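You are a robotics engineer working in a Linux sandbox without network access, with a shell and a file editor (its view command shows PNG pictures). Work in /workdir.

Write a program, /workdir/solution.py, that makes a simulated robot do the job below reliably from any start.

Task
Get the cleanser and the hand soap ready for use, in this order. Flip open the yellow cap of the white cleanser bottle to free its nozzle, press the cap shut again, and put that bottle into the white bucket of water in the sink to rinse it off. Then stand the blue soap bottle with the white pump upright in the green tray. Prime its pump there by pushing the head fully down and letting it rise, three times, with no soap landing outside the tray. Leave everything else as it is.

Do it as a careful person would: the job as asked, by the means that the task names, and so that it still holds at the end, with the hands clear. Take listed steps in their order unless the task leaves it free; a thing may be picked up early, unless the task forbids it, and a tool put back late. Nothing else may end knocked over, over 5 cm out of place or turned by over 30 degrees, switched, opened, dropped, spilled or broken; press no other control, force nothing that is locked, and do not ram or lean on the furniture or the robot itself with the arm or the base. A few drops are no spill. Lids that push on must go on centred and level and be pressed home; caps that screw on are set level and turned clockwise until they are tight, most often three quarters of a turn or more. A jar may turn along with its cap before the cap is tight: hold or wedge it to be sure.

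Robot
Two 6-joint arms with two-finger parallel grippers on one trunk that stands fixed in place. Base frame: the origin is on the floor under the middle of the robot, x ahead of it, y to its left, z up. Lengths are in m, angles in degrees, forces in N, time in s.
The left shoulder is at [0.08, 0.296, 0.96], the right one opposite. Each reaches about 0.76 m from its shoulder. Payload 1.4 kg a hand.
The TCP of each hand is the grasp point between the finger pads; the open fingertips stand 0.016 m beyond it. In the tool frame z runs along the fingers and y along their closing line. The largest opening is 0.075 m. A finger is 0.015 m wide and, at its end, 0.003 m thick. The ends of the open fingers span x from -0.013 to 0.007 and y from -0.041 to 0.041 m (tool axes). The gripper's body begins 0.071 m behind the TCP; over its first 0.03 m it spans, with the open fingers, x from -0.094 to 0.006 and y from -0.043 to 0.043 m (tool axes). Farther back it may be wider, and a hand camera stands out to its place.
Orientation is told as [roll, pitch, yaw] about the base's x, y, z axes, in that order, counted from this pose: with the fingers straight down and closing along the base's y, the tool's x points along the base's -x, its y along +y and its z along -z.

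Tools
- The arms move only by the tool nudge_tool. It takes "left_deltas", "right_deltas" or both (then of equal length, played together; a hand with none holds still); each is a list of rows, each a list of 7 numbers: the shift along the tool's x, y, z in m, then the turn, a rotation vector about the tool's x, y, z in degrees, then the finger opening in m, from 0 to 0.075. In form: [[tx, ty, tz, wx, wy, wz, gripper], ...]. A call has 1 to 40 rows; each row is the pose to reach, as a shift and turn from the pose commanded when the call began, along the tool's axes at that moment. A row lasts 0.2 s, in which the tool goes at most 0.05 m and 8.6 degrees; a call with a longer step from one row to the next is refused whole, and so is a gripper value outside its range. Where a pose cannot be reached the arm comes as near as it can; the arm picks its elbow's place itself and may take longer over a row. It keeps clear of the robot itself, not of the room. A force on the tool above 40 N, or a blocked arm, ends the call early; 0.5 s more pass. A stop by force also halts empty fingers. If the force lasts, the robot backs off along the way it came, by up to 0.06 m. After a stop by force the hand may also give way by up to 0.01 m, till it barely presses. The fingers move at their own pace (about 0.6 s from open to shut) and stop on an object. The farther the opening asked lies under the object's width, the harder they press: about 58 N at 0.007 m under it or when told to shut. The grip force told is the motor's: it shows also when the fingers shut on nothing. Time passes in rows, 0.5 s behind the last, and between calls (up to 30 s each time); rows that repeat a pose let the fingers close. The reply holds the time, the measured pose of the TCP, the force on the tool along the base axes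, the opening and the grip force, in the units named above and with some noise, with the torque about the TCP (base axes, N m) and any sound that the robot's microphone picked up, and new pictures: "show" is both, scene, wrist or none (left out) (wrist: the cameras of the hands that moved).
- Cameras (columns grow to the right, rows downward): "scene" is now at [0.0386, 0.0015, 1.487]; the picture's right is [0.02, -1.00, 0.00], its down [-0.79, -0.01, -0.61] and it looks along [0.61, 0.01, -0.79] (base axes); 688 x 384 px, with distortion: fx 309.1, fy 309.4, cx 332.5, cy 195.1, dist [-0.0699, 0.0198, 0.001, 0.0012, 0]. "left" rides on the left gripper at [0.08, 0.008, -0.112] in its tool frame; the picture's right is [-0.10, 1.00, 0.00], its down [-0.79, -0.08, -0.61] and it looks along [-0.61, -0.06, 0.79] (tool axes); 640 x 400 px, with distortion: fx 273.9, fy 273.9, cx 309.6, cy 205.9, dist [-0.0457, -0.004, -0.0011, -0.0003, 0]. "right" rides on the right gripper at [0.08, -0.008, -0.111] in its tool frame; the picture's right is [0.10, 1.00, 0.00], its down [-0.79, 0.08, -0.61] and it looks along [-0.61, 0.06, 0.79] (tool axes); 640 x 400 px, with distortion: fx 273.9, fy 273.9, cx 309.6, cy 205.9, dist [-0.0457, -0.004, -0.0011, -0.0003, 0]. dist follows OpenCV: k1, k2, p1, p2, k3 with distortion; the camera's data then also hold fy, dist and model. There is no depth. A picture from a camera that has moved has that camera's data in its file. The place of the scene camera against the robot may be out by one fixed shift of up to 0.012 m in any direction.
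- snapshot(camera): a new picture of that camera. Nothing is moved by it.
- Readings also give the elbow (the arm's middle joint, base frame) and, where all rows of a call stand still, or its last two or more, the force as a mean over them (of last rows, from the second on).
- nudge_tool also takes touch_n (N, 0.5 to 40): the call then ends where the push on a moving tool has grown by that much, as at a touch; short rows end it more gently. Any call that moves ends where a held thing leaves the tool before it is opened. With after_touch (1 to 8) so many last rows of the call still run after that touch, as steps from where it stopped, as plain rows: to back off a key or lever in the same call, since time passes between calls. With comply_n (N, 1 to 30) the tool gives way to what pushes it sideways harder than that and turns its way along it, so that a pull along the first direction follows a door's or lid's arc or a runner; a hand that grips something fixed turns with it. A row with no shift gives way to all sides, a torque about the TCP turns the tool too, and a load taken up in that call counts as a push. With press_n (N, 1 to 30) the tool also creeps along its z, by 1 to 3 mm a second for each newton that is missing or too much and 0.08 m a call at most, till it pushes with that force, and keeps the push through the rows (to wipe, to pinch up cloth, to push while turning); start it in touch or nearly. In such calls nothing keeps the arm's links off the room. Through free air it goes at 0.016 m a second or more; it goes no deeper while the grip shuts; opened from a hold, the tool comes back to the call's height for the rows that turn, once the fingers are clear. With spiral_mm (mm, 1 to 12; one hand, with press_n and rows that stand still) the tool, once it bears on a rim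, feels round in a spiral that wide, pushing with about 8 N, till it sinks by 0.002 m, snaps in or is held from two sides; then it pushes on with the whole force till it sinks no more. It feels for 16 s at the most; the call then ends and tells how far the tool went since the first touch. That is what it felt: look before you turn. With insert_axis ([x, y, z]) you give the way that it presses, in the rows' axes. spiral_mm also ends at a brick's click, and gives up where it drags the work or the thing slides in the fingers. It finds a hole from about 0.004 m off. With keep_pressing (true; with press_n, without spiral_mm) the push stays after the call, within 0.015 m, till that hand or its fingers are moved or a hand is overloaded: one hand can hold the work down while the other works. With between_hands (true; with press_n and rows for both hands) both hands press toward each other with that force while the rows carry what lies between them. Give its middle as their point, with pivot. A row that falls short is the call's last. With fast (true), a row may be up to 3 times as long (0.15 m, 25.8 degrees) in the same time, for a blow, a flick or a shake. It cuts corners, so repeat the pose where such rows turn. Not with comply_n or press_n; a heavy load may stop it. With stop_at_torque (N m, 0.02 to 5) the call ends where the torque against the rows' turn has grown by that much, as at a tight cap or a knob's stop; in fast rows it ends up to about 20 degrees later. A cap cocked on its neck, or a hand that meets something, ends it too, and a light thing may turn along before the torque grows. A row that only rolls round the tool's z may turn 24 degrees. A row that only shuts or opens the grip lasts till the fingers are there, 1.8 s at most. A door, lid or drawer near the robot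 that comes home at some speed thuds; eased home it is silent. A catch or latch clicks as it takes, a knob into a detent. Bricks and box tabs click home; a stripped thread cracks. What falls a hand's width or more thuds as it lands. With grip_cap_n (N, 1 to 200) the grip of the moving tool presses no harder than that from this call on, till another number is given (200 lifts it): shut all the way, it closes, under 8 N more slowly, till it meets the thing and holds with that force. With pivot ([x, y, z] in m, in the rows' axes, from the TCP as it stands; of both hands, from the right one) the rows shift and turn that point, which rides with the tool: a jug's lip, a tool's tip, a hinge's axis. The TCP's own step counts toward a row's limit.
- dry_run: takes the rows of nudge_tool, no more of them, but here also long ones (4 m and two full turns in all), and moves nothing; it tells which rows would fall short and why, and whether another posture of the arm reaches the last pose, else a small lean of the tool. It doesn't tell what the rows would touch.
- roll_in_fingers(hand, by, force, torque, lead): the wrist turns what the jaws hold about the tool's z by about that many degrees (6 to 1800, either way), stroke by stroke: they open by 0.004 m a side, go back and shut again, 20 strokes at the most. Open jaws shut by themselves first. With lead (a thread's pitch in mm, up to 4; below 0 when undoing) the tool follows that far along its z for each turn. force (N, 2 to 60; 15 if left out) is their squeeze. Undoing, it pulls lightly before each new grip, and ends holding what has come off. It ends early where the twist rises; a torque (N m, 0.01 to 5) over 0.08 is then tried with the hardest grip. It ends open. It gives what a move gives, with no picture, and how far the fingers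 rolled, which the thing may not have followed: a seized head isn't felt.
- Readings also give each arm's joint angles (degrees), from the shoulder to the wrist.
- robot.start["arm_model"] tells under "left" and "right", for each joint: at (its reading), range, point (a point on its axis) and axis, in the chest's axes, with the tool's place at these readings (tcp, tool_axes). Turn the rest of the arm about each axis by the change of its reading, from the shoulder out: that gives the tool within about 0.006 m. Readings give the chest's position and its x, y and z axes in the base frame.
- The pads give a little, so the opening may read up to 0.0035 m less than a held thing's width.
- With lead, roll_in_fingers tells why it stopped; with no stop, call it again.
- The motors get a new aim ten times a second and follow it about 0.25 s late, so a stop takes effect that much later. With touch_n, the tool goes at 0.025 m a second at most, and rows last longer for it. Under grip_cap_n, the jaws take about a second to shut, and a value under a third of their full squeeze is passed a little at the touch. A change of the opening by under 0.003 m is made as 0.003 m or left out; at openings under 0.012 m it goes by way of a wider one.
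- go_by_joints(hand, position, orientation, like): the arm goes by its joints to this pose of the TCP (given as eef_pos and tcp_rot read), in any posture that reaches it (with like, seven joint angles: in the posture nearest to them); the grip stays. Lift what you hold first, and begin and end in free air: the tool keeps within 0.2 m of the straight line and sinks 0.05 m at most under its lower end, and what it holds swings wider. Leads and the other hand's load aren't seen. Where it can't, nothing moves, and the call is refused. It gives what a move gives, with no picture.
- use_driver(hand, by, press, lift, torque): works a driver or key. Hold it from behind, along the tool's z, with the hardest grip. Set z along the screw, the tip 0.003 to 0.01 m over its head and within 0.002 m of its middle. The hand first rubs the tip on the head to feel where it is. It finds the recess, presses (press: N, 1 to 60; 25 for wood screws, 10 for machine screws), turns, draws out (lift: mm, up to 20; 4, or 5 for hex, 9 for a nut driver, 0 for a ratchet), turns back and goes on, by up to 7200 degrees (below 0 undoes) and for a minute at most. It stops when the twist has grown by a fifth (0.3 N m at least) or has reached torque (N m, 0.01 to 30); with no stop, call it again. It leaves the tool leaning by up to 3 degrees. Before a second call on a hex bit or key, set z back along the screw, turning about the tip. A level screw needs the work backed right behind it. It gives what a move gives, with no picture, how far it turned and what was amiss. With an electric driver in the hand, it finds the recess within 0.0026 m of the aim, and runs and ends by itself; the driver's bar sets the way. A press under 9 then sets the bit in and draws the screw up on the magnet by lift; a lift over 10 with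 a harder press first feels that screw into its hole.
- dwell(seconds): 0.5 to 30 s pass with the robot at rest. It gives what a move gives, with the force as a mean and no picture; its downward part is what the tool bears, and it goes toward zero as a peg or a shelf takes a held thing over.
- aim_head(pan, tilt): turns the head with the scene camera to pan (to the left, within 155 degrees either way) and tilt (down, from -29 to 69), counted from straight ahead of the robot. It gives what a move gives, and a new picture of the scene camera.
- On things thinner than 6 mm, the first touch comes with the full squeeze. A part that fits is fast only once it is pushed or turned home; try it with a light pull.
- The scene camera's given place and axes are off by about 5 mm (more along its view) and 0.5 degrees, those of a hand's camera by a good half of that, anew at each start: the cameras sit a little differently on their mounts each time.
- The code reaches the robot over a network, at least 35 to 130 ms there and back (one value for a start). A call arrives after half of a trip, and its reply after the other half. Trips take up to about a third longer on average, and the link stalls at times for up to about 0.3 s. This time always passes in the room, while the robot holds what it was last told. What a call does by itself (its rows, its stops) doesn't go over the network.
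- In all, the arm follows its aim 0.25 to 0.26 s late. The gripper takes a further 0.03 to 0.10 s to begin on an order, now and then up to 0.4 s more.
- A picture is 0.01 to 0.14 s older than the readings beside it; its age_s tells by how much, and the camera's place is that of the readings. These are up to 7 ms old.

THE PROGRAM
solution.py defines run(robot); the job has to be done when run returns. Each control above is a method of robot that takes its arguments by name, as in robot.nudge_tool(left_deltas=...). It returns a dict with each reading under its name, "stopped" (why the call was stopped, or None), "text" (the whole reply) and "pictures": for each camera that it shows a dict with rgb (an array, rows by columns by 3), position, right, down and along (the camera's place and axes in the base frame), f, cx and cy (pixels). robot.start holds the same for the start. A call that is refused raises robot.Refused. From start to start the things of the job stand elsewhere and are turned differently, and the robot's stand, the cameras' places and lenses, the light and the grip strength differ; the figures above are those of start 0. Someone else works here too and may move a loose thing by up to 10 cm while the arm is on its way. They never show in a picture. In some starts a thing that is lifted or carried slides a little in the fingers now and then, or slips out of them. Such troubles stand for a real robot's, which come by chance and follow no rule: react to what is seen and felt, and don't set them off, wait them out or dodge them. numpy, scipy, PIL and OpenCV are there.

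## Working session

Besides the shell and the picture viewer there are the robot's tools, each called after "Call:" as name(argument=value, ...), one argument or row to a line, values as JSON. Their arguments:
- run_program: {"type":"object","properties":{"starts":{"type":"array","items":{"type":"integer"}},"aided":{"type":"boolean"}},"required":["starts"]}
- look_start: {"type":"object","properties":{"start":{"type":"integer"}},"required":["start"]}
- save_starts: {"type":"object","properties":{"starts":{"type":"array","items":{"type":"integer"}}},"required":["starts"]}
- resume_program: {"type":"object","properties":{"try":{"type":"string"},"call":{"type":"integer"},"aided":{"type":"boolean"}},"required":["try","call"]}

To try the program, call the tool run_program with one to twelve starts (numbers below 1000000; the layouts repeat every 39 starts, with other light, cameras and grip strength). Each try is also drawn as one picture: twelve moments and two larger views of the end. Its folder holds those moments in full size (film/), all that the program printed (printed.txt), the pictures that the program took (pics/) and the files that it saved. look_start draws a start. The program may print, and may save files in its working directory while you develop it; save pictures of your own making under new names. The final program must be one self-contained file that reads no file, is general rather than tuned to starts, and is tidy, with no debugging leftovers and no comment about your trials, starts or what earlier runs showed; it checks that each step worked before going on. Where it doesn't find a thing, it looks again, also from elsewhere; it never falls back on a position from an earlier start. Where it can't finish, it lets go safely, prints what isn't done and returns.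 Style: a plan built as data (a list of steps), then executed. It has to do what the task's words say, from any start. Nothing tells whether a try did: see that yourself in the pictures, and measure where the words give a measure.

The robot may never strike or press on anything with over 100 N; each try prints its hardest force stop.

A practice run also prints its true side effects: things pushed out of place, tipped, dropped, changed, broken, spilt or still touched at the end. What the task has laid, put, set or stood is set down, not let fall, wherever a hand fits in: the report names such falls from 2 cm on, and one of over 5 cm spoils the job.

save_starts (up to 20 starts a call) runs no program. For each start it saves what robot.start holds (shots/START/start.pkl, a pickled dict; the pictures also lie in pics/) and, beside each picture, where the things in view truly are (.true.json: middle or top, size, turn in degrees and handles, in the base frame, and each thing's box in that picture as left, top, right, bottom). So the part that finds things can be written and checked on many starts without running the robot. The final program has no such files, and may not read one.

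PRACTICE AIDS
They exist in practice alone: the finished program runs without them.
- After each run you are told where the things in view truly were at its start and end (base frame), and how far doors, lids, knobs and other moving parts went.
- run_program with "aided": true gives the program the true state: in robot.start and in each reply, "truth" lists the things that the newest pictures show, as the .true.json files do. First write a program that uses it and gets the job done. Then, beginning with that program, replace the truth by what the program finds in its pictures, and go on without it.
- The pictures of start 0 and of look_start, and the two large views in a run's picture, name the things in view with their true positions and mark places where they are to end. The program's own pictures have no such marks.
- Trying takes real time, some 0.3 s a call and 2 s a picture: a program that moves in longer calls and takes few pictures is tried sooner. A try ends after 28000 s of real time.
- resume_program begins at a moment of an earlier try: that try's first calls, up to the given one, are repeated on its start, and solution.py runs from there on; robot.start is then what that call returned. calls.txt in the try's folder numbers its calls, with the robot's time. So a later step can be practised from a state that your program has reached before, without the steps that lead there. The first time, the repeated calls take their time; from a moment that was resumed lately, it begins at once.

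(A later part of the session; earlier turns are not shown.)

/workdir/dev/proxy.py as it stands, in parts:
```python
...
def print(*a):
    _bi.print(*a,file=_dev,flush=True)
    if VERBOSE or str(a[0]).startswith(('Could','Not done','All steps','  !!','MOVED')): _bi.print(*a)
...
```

```bash
cd /workdir && sed -n 1130,1510p solution.py
```

```text
        return natural + wrap(bearing(self.room.cap[:3, 1]) - natural, 180)

    def cap_grip(self, heading, dip, beyond=0.014):
        """The fingers across the whole cap, their tips so far beyond its axis."""
        return tip_at(apply(self.room.cap, [0.001, 0, -0.014 - beyond]) + beyond * toward(heading), aimed(heading, dip))

    def lid_grip(self, angle):
        """The fingers across the lid, from its tab to its hinge side."""
        cap, axes = self.room.cap, aimed(self.hinge_heading(), LID_DIP)
        middle = apply(cap, [0.002, 0, HINGE[2]])
        return lid_swing(cap, angle) @ turned(pose(middle - 0.006 * axes[:, 0], axes), 6 * cap[:3, 1], middle)

    def lid_fork(self, angle):
        """The fingers on either face of the raised lid."""
        cap, heading = self.room.cap, self.hinge_heading()
        place = apply(lid_swing(cap, 90) @ cap, [0.004, 0, -0.005]) + 0.007 * toward(heading)
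        return lid_swing(cap, angle - 90) @ tip_at(place, aimed(heading, LID_DIP))

    def lid_press(self, angle):
        """The shut fingertips on the lid's top."""
        cap, heading = self.room.cap, self.hinge_heading()
        return tip_at(apply(lid_swing(cap, angle) @ cap, [0.005, 0, 0]) + 0.002 * toward(heading), aimed(heading, 25))

    def lid_angle(self, at_most=LID_RANGE):
        """Look at the lid; the cap's place is corrected too, mostly across the line of sight."""
        view = self.arm.look()
        cap, angle = needed(see_lid(view, self.room.cap, at_most), "the cap")
        shift, sight = (cap - self.room.cap)[:3, 3], unit(cap[:3, 3] - view.place)
        if np.linalg.norm(shift) > 0.015:
            raise Failed("the cleanser is not where it was")
        self.room.cap = shifted(cap, -0.7 * (shift @ sight) * sight)
        return angle

    def face_cleanser(self):
        """Turn the bottle on the spot where the hand cannot work along its hinge."""
        room, natural = self.room, natural_heading(self.room.cap[:3, 3])
        askew = self.hinge_heading() - natural
        if abs(askew) < 20 or abs(askew) < 48 and room.allows(
                [self.lid_grip(0), self.lid_grip(70), self.lid_fork(40), self.lid_fork(155)], 0.056):
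            return
        grips = [self.cap_grip(natural + share * askew, 24) for share in np.linspace(0.5, -0.4, 7)]
        self.go(backed(grips[0], 0.06))
        self.lid_angle()
        self.take(grips[0], 2 * CAP_RADIUS, CLEANSER_WEIGHT)
        self.arm.move(exert=load(0.8 * CLEANSER_WEIGHT * UP))
        self.set_down(*grips[1:], rows=16)
        self.release()
        self.arm.move(backed(self.arm.goal, 0.06), exert=load())
        self.place_cap(self.look_around(room.cap[:3, 3], (-45, 45, 0)), [])

    def fork_lid(self):
        """Slip the fingers over the raised lid; gives its angle."""
        arm = self.arm
        arm.move(backed(self.lid_fork(self.lid_angle()), 0.035))
        angle = self.lid_angle()
        arm.opening = 0.03
        arm.move(self.lid_fork(angle), speed=0.04)
        arm.settle()
        arm.grip(0.015)
        return angle

    def open_cap(self):
        arm = self.arm
        self.face_cleanser()
        self.go(backed(self.lid_grip(0), 0.05))
        if self.lid_angle() < 45:
            arm.move(self.lid_grip(0))
            angle = self.lid_angle()
            angle = 0 if angle < LID_SHUT else angle
            arm.move(self.lid_grip(angle))
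            arm.settle(0.001)
            arm.grip(0)
            arm.move(*map(self.lid_grip, np.linspace(angle, 70, 15)), speed=0.06)
            arm.grip(0.056)
            self.withdraw(0.045)
            if self.lid_angle() < 45:
                raise Failed("the lid did not come up")
        arm.move(*map(self.lid_fork, np.linspace(self.fork_lid(), LID_RANGE + 6, 12)), speed=0.08)
        if self.lid_angle() < LID_OPEN:
            raise Failed("the lid is not wide open")

    def shut_cap(self):
        arm = self.arm
        if arm.opening == OPEN:
            self.go(backed(self.lid_grip(0), 0.05))
            if self.lid_angle() > 55:
                self.fork_lid()
        if arm.opening < OPEN:
            arm.move(*map(self.lid_fork, np.linspace(self.lid_angle(), 40, 14)), speed=0.08)
            self.withdraw(0.04)
        arm.opening = 0.0
        arm.move(shifted(self.lid_press(90), -0.04 * toward(self.hinge_heading())))
        angle = self.lid_angle()
        if angle > 65:
            raise Failed("the lid did not swing back")
        arm.move(self.lid_press(angle + 30))
        arm.settle()
        arm.move(*map(self.lid_press, np.linspace(angle + 20, 0, 10)), speed=0.03)
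        for force in (5, 11):
            arm.move(exert=load(-force * UP, FINGERTIP), speed=0.03)
            arm.move(exert=load(), speed=0.05)
            if self.lid_angle(at_most=60) < LID_SHUT:
                break
        arm.move(shifted(arm.goal, 0.025 * UP))
        arm.grip(OPEN)
        if self.lid_angle() > LID_SHUT:
            raise Failed("the lid is not shut")

    # The bucket

    def way_into_bucket(self):
        """The hand's poses from the grip on the ledge to the bucket's floor, or as near as it fits in."""
        room, hinge = self.room, self.hinge_heading()

        def tool_at(rise, hold, x, y, heading, lean):
            low = self.cap_grip(hinge, *hold)[2, 3] - LEDGE + BUCKET_FLOOR
            return pose([x, y, low + rise], aimed(heading, hold[0] + lean))

        def cost(rise, hold, *where):
            tool = tool_at(rise, hold, *where)
            bottle = placed(inverse(room.bucket) @ tool @ inverse(self.cap_grip(hinge, *hold)) @ room.cap, CLEANSER)
            to_wall = (-beyond_bucket_wall(bottle) - bottle[:, 3]).min()
            clear = room.hand_clearance(tool, 0.055, False)
            return (shortfall(clear, 0.03) + shortfall(clear, 0.004) + room.reach_cost(tool)
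                    + 0.3 * shortfall(to_wall, 0.012 + 0.08 * rise) + (where[3] / 14) ** 4)

        def end_cost(rise, dip, beyond, *where):
            return (cost(rise, (dip, beyond), *where) + room.reach_cost(self.cap_grip(hinge, dip, beyond))
                    + 100 * rise + ((dip - 30) / 60) ** 2 + 0.4 * shortfall(beyond, 0.014))

        def lift_cost(x, y, heading, lean):
            tool = tool_at(RISES[-1], hold, x, y, heading, lean)
            excess = max(0, trailing(tool, load(CLEANSER_WEIGHT * UP)) - 0.06)
            return room.reach_cost(tool) + (lean / 20) ** 4 + (excess / 0.006) ** 2

        def next_to(where, span, price):
            return search(lambda *new: price(*new) + 0.1 * (((new - where) / span) ** 2).sum(),
                          where - span, where + span, tries=20, best=1)

        x, y = room.bucket[:2, 3]
        (least,), hold, where = np.split(search(end_cost, [0, 21, 0.007, x - 0.12, y - 0.12, -10, -8],
                                                [0.04, 42, 0.014, x + 0.06, y + 0.06, 75, 8], 1500, 8), [1, 3])
        tools, rises = [tool_at(least, hold, *where)], RISES + least * (1 - RISES / RISES[-1])
        for before, rise in zip(rises, rises[1:]):
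            sway = min((rise - least) / 0.08, 1) ** 2   # none while the fingers are around the standing bottle's cap
            where = next_to(where, np.array([sway, sway, 400 * sway, 250]) * (rise - before), partial(cost, rise, hold))
            tools.append(tool_at(rise, hold, *where))
        grip = self.cap_grip(hinge, *hold)
        lifted = next_to(np.r_[grip[:2, 3], hinge, 0], np.array([0.05, 0.02, 12, 16]), lift_cost)
        return [grip, tool_at(RISES[-1], hold, *lifted), *tools[::-1]]

    def check_bucket(self):
        distance, angle = gap(needed(see_bucket(self.look_from_head()), "the bucket"), self.room.bucket)
        if distance > 0.02 or angle > 10:
            raise Failed("the bucket is not where it was")

    def cleanser_in_bucket(self, scene):
        spots = [scene.on_level(pixels_of(patch), BUCKET_RIM).mean(0) for patch in blobs(scene.colour("yellow"), 15)]
        return any(beyond_bucket_wall(apply(inverse(self.room.bucket), [spot]))[0] < 0 for spot in spots)

    def find_bucket(self):
        scene, views = self.overlook()
        self.room.bucket = needed(see_bucket(scene, *views), "the bucket")
        self.go(ASIDE)
        if self.cleanser_in_bucket(scene):
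            self.room.cap = None
        else:
            self.find_cleanser()

    def rinse(self):
        arm, room = self.arm, self.room
        if room.cap is not None:
            self.check_bucket()
            grip, lifted, *descent = self.way_into_bucket()
            if gap(arm.goal, grip)[0] > 0.08:
                self.go(backed(grip, 0.06))
                self.lid_angle()
            self.take(grip, 2 * CAP_RADIUS, CLEANSER_WEIGHT)
            self.lift(lifted)
            self.check_bucket()
            self.set_down(*descent, rows=30)
            if LEDGE + (arm.pose - grip)[2, 3] > BUCKET_FLOOR + 0.048:
                raise Failed("the bottle did not reach the bucket's floor")
            self.release(0.054)
            room.cap = None
            arm.move(exert=load())
            arm.move(*descent[-2::-1], speed=0.08)
            arm.opening = OPEN
            self.go(ASIDE)
        if not self.cleanser_in_bucket(self.look_from_head()):
            raise Failed("the cleanser is not in the bucket")

    # The soap

    def spot_pump(self, view):
        """Where the pump roughly is, with the bottle beside the sink or on its ledge; or None."""
        for floor in (TRAY_FLOOR, LEDGE):
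            middle = locate([view], "soap", floor + 0.055)
            if middle is not None and (floor == LEDGE or middle[1] < self.room.sink_side - 0.02):
                return pose([*middle[:2], floor + SOAP_HEIGHT])
        return None

    def find_soap(self):
        self.room.tray = self.seek(see_tray, "the tray")
        self.room.pump = self.seek(self.spot_pump, "the soap")
        self.place_pump((-35, 35, 0))

    def place_pump(self, swings):
        room, top = self.room, self.room.pump[:3, 3]
        views = self.look_around(top, swings)
        middle = needed(locate(views, "soap", top[2] - 0.09, top, 0.06), "the soap")
        pump, sightings = needed(see_pump(views, pose(middle + 0.09 * UP)), "the soap's pump")
        room.pump = pose(pump[:3, 3], turn([0, 0, see_nozzle(sightings)]))

    def sight_pump(self):
        view = self.arm.look()
        pump, _ = needed(see_pump([view], self.room.pump, 0.008), "the soap's pump")
        if view.sample(1.0 - view.colour("soap"), apply(pump, soap_section(0.094, 0.7))).mean() > 0.9:
            raise Failed("the soap is not where it was")
        self.room.pump = pump

    def collar_grip(self, heading, dip):
        return tip_at(apply(self.room.pump, [0, 0, -0.051]) + 0.009 * toward(heading), aimed(heading, dip))

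    def collar_cost(self, heading, dip):
        """The cost of a grip on the pump's collar: tight places, and a finger that meets the nozzle."""
        room, grip = self.room, self.collar_grip(heading, dip)
        x, y, z = apply(inverse(grip) @ room.pump, [0.026, 0, -0.012])
        caught = np.clip(min(x + 0.010 + 0.9 * (FINGERTIP[2] - z), abs(y) - 0.012), 0, 0.012)
        put = self.place_in_tray(bearing(room.pump[:3, 0]) - heading) @ inverse(room.pump) @ grip
        tight = sum(shortfall(room.hand_clearance(tool, 0.06, False), wanted)
                    for tool, wanted in ((backed(grip, 0.045), 0.015), (grip, 0.015), (put, 0.025)))
        return (room.reach_cost(grip) + 0.3 * shortfall(room.spare_bend(grip), 12) + tight + 25 * caught
                + ((dip - 20) / 60) ** 2 + (heading / 200) ** 2)

    def place_in_tray(self, nozzle):
        """The pump's pose in the tray: a nozzle so many degrees off the fingers is turned into line with the arm."""
        middle = self.room.tray[:3, 3]
        heading = natural_heading(middle)
        nozzle += heading - np.clip(0.8 * wrap(nozzle, 180), -50, 50)
        spot = middle - np.clip(middle[0] - 0.53, 0, 0.025) * toward(heading) - 0.015 * toward(nozzle)
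        return upright(*spot[:2], nozzle, TRAY_FLOOR + SOAP_HEIGHT)

    def carry_soap(self):
        arm, room = self.arm, self.room
        if room.pump[1, 3] > room.sink_side:
            room.sink_side = (room.sink_side + room.pump[1, 3] - 0.044) / 2
        heading, dip = search(self.collar_cost, [-50, 5], [50, 40], tries=200)
        self.go(shifted(backed(self.collar_grip(heading, dip), 0.045), 0.02 * UP))
        self.sight_pump()
        arm.grip(0.06)
        grip = self.collar_grip(heading, dip)
        self.take(grip, 0.029, SOAP_WEIGHT)
        homeward = -toward(natural_heading(grip[:3, 3]))
        choices = (shifted(grip, 0.16 * UP + back * homeward) for back in np.arange(0.05, 0.13, 0.01))
        raised = shifted(min(choices, key=room.reach_cost), 0.02 * homeward)
        self.lift(shifted(grip, 0.02 * UP + 0.008 * homeward), raised)
        hold, nozzle = inverse(room.pump) @ grip, bearing(room.pump[:3, 0]) - heading
        room.pump = None
        self.lift(shifted(self.place_in_tray(nozzle) @ hold, 0.07 * UP))
        room.tray = needed(see_tray(self.look_from_head()), "the tray")
        heading = bearing(arm.pose[:3, 2])
        held = see_held_soap(arm.look(), arm.pose @ inverse(hold), heading)
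        pump = self.place_in_tray(nozzle)
        put = pump @ inverse(held) @ arm.pose
        self.set_down(shifted(put, 0.06 * UP), put, rows=12)
        if arm.pose[2, 3] - put[2, 3] > 0.02:
            raise Failed("the bottle did not reach the tray's floor")
        self.release()
        room.pump = pump
        arm.move(backed(arm.goal, 0.06), exert=load(), speed=0.06)

    def soap_in_tray(self):
        """Whether the upright bottle and its nozzle are well inside the tray's rim."""
        spots = apply(inverse(self.room.tray) @ self.room.pump, [[0, 0, 0], [0.04, 0, 0]])
        return beyond_box(spots, *TRAY_HALF, 0.018).max() < -0.012

    def stand_soap(self):
        if not self.soap_in_tray():
            self.carry_soap()
            self.place_pump((30, -35, 0))
        if not self.soap_in_tray():
            raise Failed("the soap would not land in the tray")

    def head_grip(self, heading, dip):
        """The pads on either side of the domed head, off which bare fingertips would slide."""
        axes = aimed(heading, dip)
        return pose(apply(self.room.pump, [0, 0, -0.0065]) - axes @ PADS, axes)

    def head_cost(self, heading, dip):
        above = shifted(self.head_grip(heading, dip), 0.028 * UP)
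        return (self.room.reach_cost(above) + shortfall(self.room.hand_clearance(above, 0.04, False), 0.04)
                + shortfall(JOINT_HIGH[3] - joints_for("right", above)[3], 13) + shortfall(dip, 38)
                + 10 * trailing(above, load(-self.pump_force * UP, PADS))
                + (wrap(heading - bearing(self.room.pump[:3, 0]), 180) / 60) ** 2)

    def push_pump(self):
        """Push the head down and let it rise; the stroke counts if the head is seen down or blocks the arm."""
        arm, room = self.arm, self.room
        how = search(self.head_cost, [-60, 25], [45, 52], tries=100, best=2)
        if arm.opening == OPEN:
            self.go(shifted(self.head_grip(*how), 0.028 * UP))
            arm.grip(0.042)
        self.sight_pump()
        grip = self.head_grip(*how)
        arm.move(grip, speed=0.04)
        arm.settle(0.001)
        if not 0.016 < arm.grip(0) < 0.030:
            raise Failed("the fingers missed the pump's head")
        # The push eases for the picture, since an arm that stays far behind its command is stopped.
        holding = min(self.pump_force - 2, 0.1 / trailing(grip, load(-UP, PADS)))
        down = arm.route(shifted(grip, -0.014 * UP), exert=load(-self.pump_force * UP, PADS), speed=0.04)
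        try:
            self.rig.play({arm: down + down[-1:] * 2 + arm.route(exert=load(-holding * UP, PADS))})
        except Failed as stop:
            self.strokes += "blocked" in str(stop) and arm.width > 0.016
            raise
        pushed = arm.look()
        arm.move(grip, exert=load(), speed=0.05)
        arm.grip(0.042)
        _, depth = needed(see_stroke(pushed, room.pump), "the soap's pump")
        if depth < 0.75 * STROKE:
            self.pump_force += 3
            raise Failed("the pump's head did not go fully down")
        self.strokes += 1

    def prime(self, number):
        if self.strokes < number:
            self.stand_soap()
            self.push_pump()
        pump, depth = needed(see_stroke(self.arm.look(), self.room.pump), "the soap's pump")
        self.room.pump = blend(self.room.pump, pump, 0.6)
        if depth > STROKE / 2:
            raise Failed("the pump's head did not rise")

    def clear_hands(self):
        self.arm.opening = OPEN
        self.go(ASIDE)


# ---------------------------------------------------------------- the plan

# Each step: what it achieves, how it is done, and how things are found anew before it is tried again.
PLAN = [
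    ("find the cleanser, the bucket and the tray", Job.survey, None),
    ("flip the cleanser's cap open", Job.open_cap, Job.find_cleanser),
    ("press the cap shut", Job.shut_cap, Job.find_cleanser),
    ("put the cleanser into the bucket", Job.rinse, Job.find_bucket),
    ("find the soap", Job.find_soap, None),
    ("stand the soap in the tray", Job.stand_soap, Job.find_soap),
    ("make pump stroke 1 of 3", partial(Job.prime, number=1), Job.find_soap),
    ("make pump stroke 2 of 3", partial(Job.prime, number=2), Job.find_soap),
    ("make pump stroke 3 of 3", partial(Job.prime, number=3), Job.find_soap),
    ("take the hands clear", Job.clear_hands, None),
]
TRIES = 4


def attempt(job, *actions):
    """Run the actions; tells what went wrong, or None."""
    try:
        for action in filter(None, actions):
            action(job)
    except Exception as trouble:
        return trouble
    return None


def run(robot):
    job = Job(robot)
    for index, (aim, action, find_anew) in enumerate(PLAN):
        for earlier_tries in range(TRIES):
            trouble = attempt(job, find_anew if earlier_tries else None, action)
            if trouble is None:
                break
            print(f"Could not {aim}: {trouble}")
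            attempt(job, Job.let_go)
        else:
            print("Not done: " + "; ".join(step[0] for step in PLAN[index:]))
            return
    print("All steps are done.")
```

```bash
cd /workdir && ls -d runs/04[4-8]_start10* | wc -l; grep -H -v "All steps are done" runs/04[4-8]_start10*/printed.txt | cut -c1-170; echo; python - <<'E'
import glob,re
for d in sorted(glob.glob('runs/04[4-8]_start10*')):
    rows=[l.split() for l in open(d+'/calls.txt') if re.match(r'\d+ [\d.]+ s',l)]
    t=[float(r[1]) for r in rows]; k=[r[3] for r in rows]
    # a stroke: a long push, two pictures, the rise, the opening of the fingers, two pictures
    n=[i for i in range(max(1,len(k)-60),len(k)-6) if k[i:i+7]==['nudge_tool','snapshot','snapshot','nudge_tool','nudge_tool','snapshot','snapshot'] and k[i-1]=='nudge_tool' and k[i-2]=='nudge_tool' and 2.8<t[i]-t[i-1]<6 and t[i+4]-t[i+3]<1.7]
    print(d[5:],len(n),end=' | ')
E
```

```text
40
runs/044_start1004/printed.txt:Could not stand the soap in the tray: stopped in row 7 (right hand): the held thing left the tool; the commanded pose is now the measured o
runs/044_start1010/printed.txt:Could not stand the soap in the tray: stopped in row 7 (right hand): the held thing left the tool; the commanded pose is now the measured o
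runs/044_start1010/printed.txt:Could not stand the soap in the tray: stopped in row 7 (right hand): the held thing left the tool; the commanded pose is now the measured o
runs/045_start1010/printed.txt:191.8 None [0.7423, -0.202, 0.9709] 0.0258 50.4 [([0.753, -0.204, 0.894], 1)]
runs/045_start1010/printed.txt:193.3 None [0.7289, -0.2031, 0.9733] 0.0258 49.5 [([0.736, -0.207, 0.895], 3)]
runs/045_start1010/printed.txt:194.8 None [0.7171, -0.2042, 1.004] 0.02 50.8 [([0.719, -0.209, 0.895], 1)]
runs/045_start1010/printed.txt:196.2 None [0.7041, -0.2043, 1.0208] 0.02 50.3 [([0.702, -0.209, 0.911], 3)]
runs/045_start1010/printed.txt:197.8 None [0.6931, -0.204, 1.0489] 0.02 50.4 [([0.691, -0.209, 0.94], 3)]
runs/045_start1010/printed.txt:199.3 None [0.6818, -0.2029, 1.0789] 0.02 50.0 [([0.68, -0.208, 0.97], 3)]
runs/046_start1021/printed.txt:Could not stand the soap in the tray: stopped in row 8 (right hand): the held thing left the tool; the commanded pose is now the measured o
runs/047_start1025/printed.txt:Could not put the cleanser into the bucket: stopped in row 7 (right hand): the held thing left the tool; the commanded pose is now the meas
runs/047_start1031/printed.txt:Could not stand the soap in the tray: stopped in row 7 (right hand): the held thing left the tool; the commanded pose is now the measured o
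runs/048_start1034/printed.txt:Could not put the cleanser into the bucket: stopped in row 7 (right hand): the held thing left the tool; the commanded pose is now the meas

044_start1000 1 | 044_start1001 3 | 044_start1002 3 | 044_start1003 3 | 044_start1004 3 | 044_start1005 3 | 044_start1006 3 | 044_start1007 3 | 044_start1008 3 | 044_start1009 3 | 044_start1010 3 | 044_start1011 3 | 045_start1010 0 | 046_start1012 3 | 046_start1013 3 | 046_start1014 3 | 046_start1015 2 | 046_start1016 3 | 046_start1017 3 | 046_start1018 3 | 046_start1019 3 | 046_start1020 3 | 046_start1021 2 | 046_start1022 3 | 046_start1023 3 | 047_start1024 3 | 047_start1025 3 | 047_start1026 3 | 047_start1027 3 | 047_start1028 3 | 047_start1029 2 | 047_start1030 3 | 047_start1031 3 | 048_start1032 3 | 048_start1033 3 | 048_start1034 2 | 048_start1035 3 | 048_start1036 2 | 048_start1037 2 | 048_start1038 3 | 
```

View /workdir/runs/048_start1034/film.png

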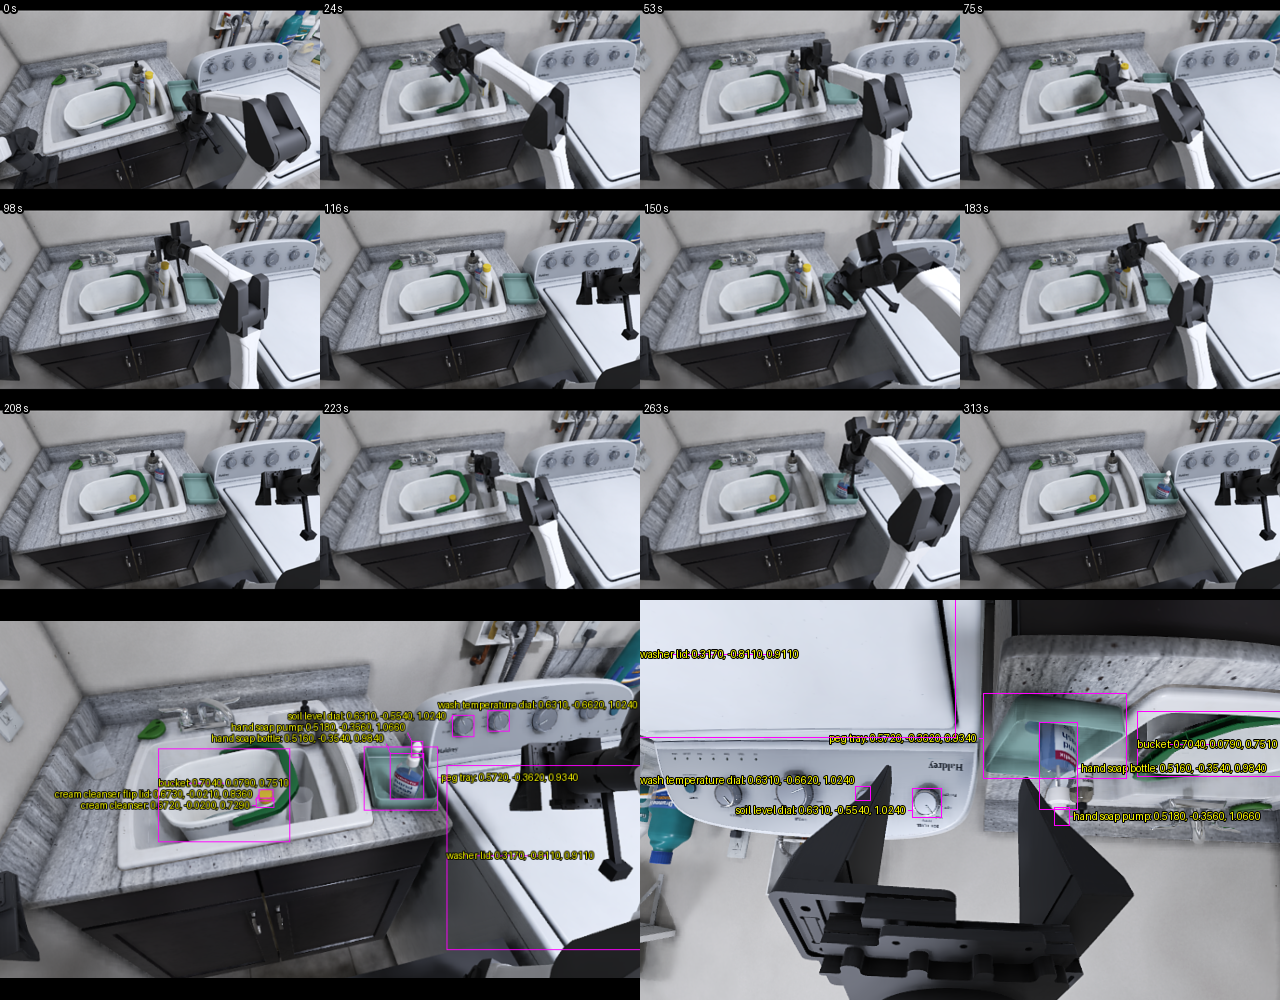

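```bash
cd /workdir && python - <<'E'
import glob,re
for s in (1000,1015,1021,1029,1034,1036,1037):
    d=[x for x in glob.glob(f'runs/04[4-8]_start{s}')][0]
    rows=[l.split() for l in open(d+'/calls.txt') if re.match(r'\d+ [\d.]+ s',l)]
    t=[float(r[1]) for r in rows]; k=[r[3] for r in rows]
    print(s,' '.join(('S' if k[i]=='snapshot' else f'{t[i]-t[i-1]:.1f}') for i in range(len(k)-56,len(k))),'\n')
E
```

```text
1000 1.2 1.4 1.8 2.1 S S 3.7 S S 2.3 S S 1.9 1.2 S S 1.6 1.2 3.6 S S 2.2 1.7 S S S S 1.0 1.0 1.0 1.0 1.0 1.3 3.6 S S 2.2 1.3 S S S S 0.9 1.0 1.0 1.0 1.1 1.2 3.6 S S 2.3 2.0 S S 3.6 

1015 2.2 S S 3.4 S S 2.2 S S 2.1 1.2 S S 1.5 1.0 1.0 1.0 0.9 1.2 3.8 S S 2.2 1.2 S S S S 0.9 1.0 1.0 0.9 1.7 3.6 S S 2.3 1.5 S S S S 0.9 1.0 1.0 0.9 1.0 1.2 3.8 S S 2.2 2.0 S S 3.8 

1021 5.6 1.2 1.3 1.8 1.7 S S 3.4 S S 2.2 S S 2.8 1.2 S S 1.4 1.0 0.9 1.0 0.9 1.1 3.6 S S 2.4 1.1 S S S S 0.8 1.0 0.9 1.1 3.6 S S 2.4 1.9 S S S S 0.9 0.9 1.1 3.7 S S 2.4 1.6 S S 5.7 

1029 1.2 1.3 1.8 3.9 S S 3.5 S S 2.3 S S 2.2 1.2 S S 1.6 1.0 1.0 1.1 1.0 1.3 3.6 S S 2.2 1.7 S S S S 0.9 1.1 1.0 1.1 1.2 3.6 S S 2.3 1.2 S S S S 0.9 1.1 1.2 3.6 S S 2.3 1.6 S S 3.8 

1034 3.1 S S 3.4 S S 2.5 S S 2.4 1.2 S S 1.5 1.0 1.0 0.9 1.2 3.6 S S 2.3 1.5 S S S S 1.0 1.0 0.9 1.0 1.0 1.2 3.6 S S 2.2 1.6 S S S S 0.9 1.0 0.9 1.0 1.0 1.5 3.6 S S 2.2 2.1 S S 6.1 

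1036 5.6 2.0 1.2 1.8 3.1 S S 3.5 S S 2.2 S S 1.7 1.2 S S 1.5 1.0 1.0 1.2 3.6 S S 2.3 1.2 S S S S 0.9 1.0 1.2 3.6 S S 2.3 2.0 S S S S 0.9 1.0 1.0 1.0 1.2 1.1 3.6 S S 2.3 1.7 S S 3.7 

1037 3.0 S S 3.5 S S 2.2 S S 1.7 1.2 S S 1.5 1.0 0.9 1.0 1.0 1.1 3.6 S S 2.4 2.0 S S S S 0.9 0.9 1.0 1.0 1.0 1.5 3.6 S S 2.4 1.2 S S S S 0.9 1.0 1.0 1.0 1.1 3.6 S S 2.4 1.6 S S 3.7 
```

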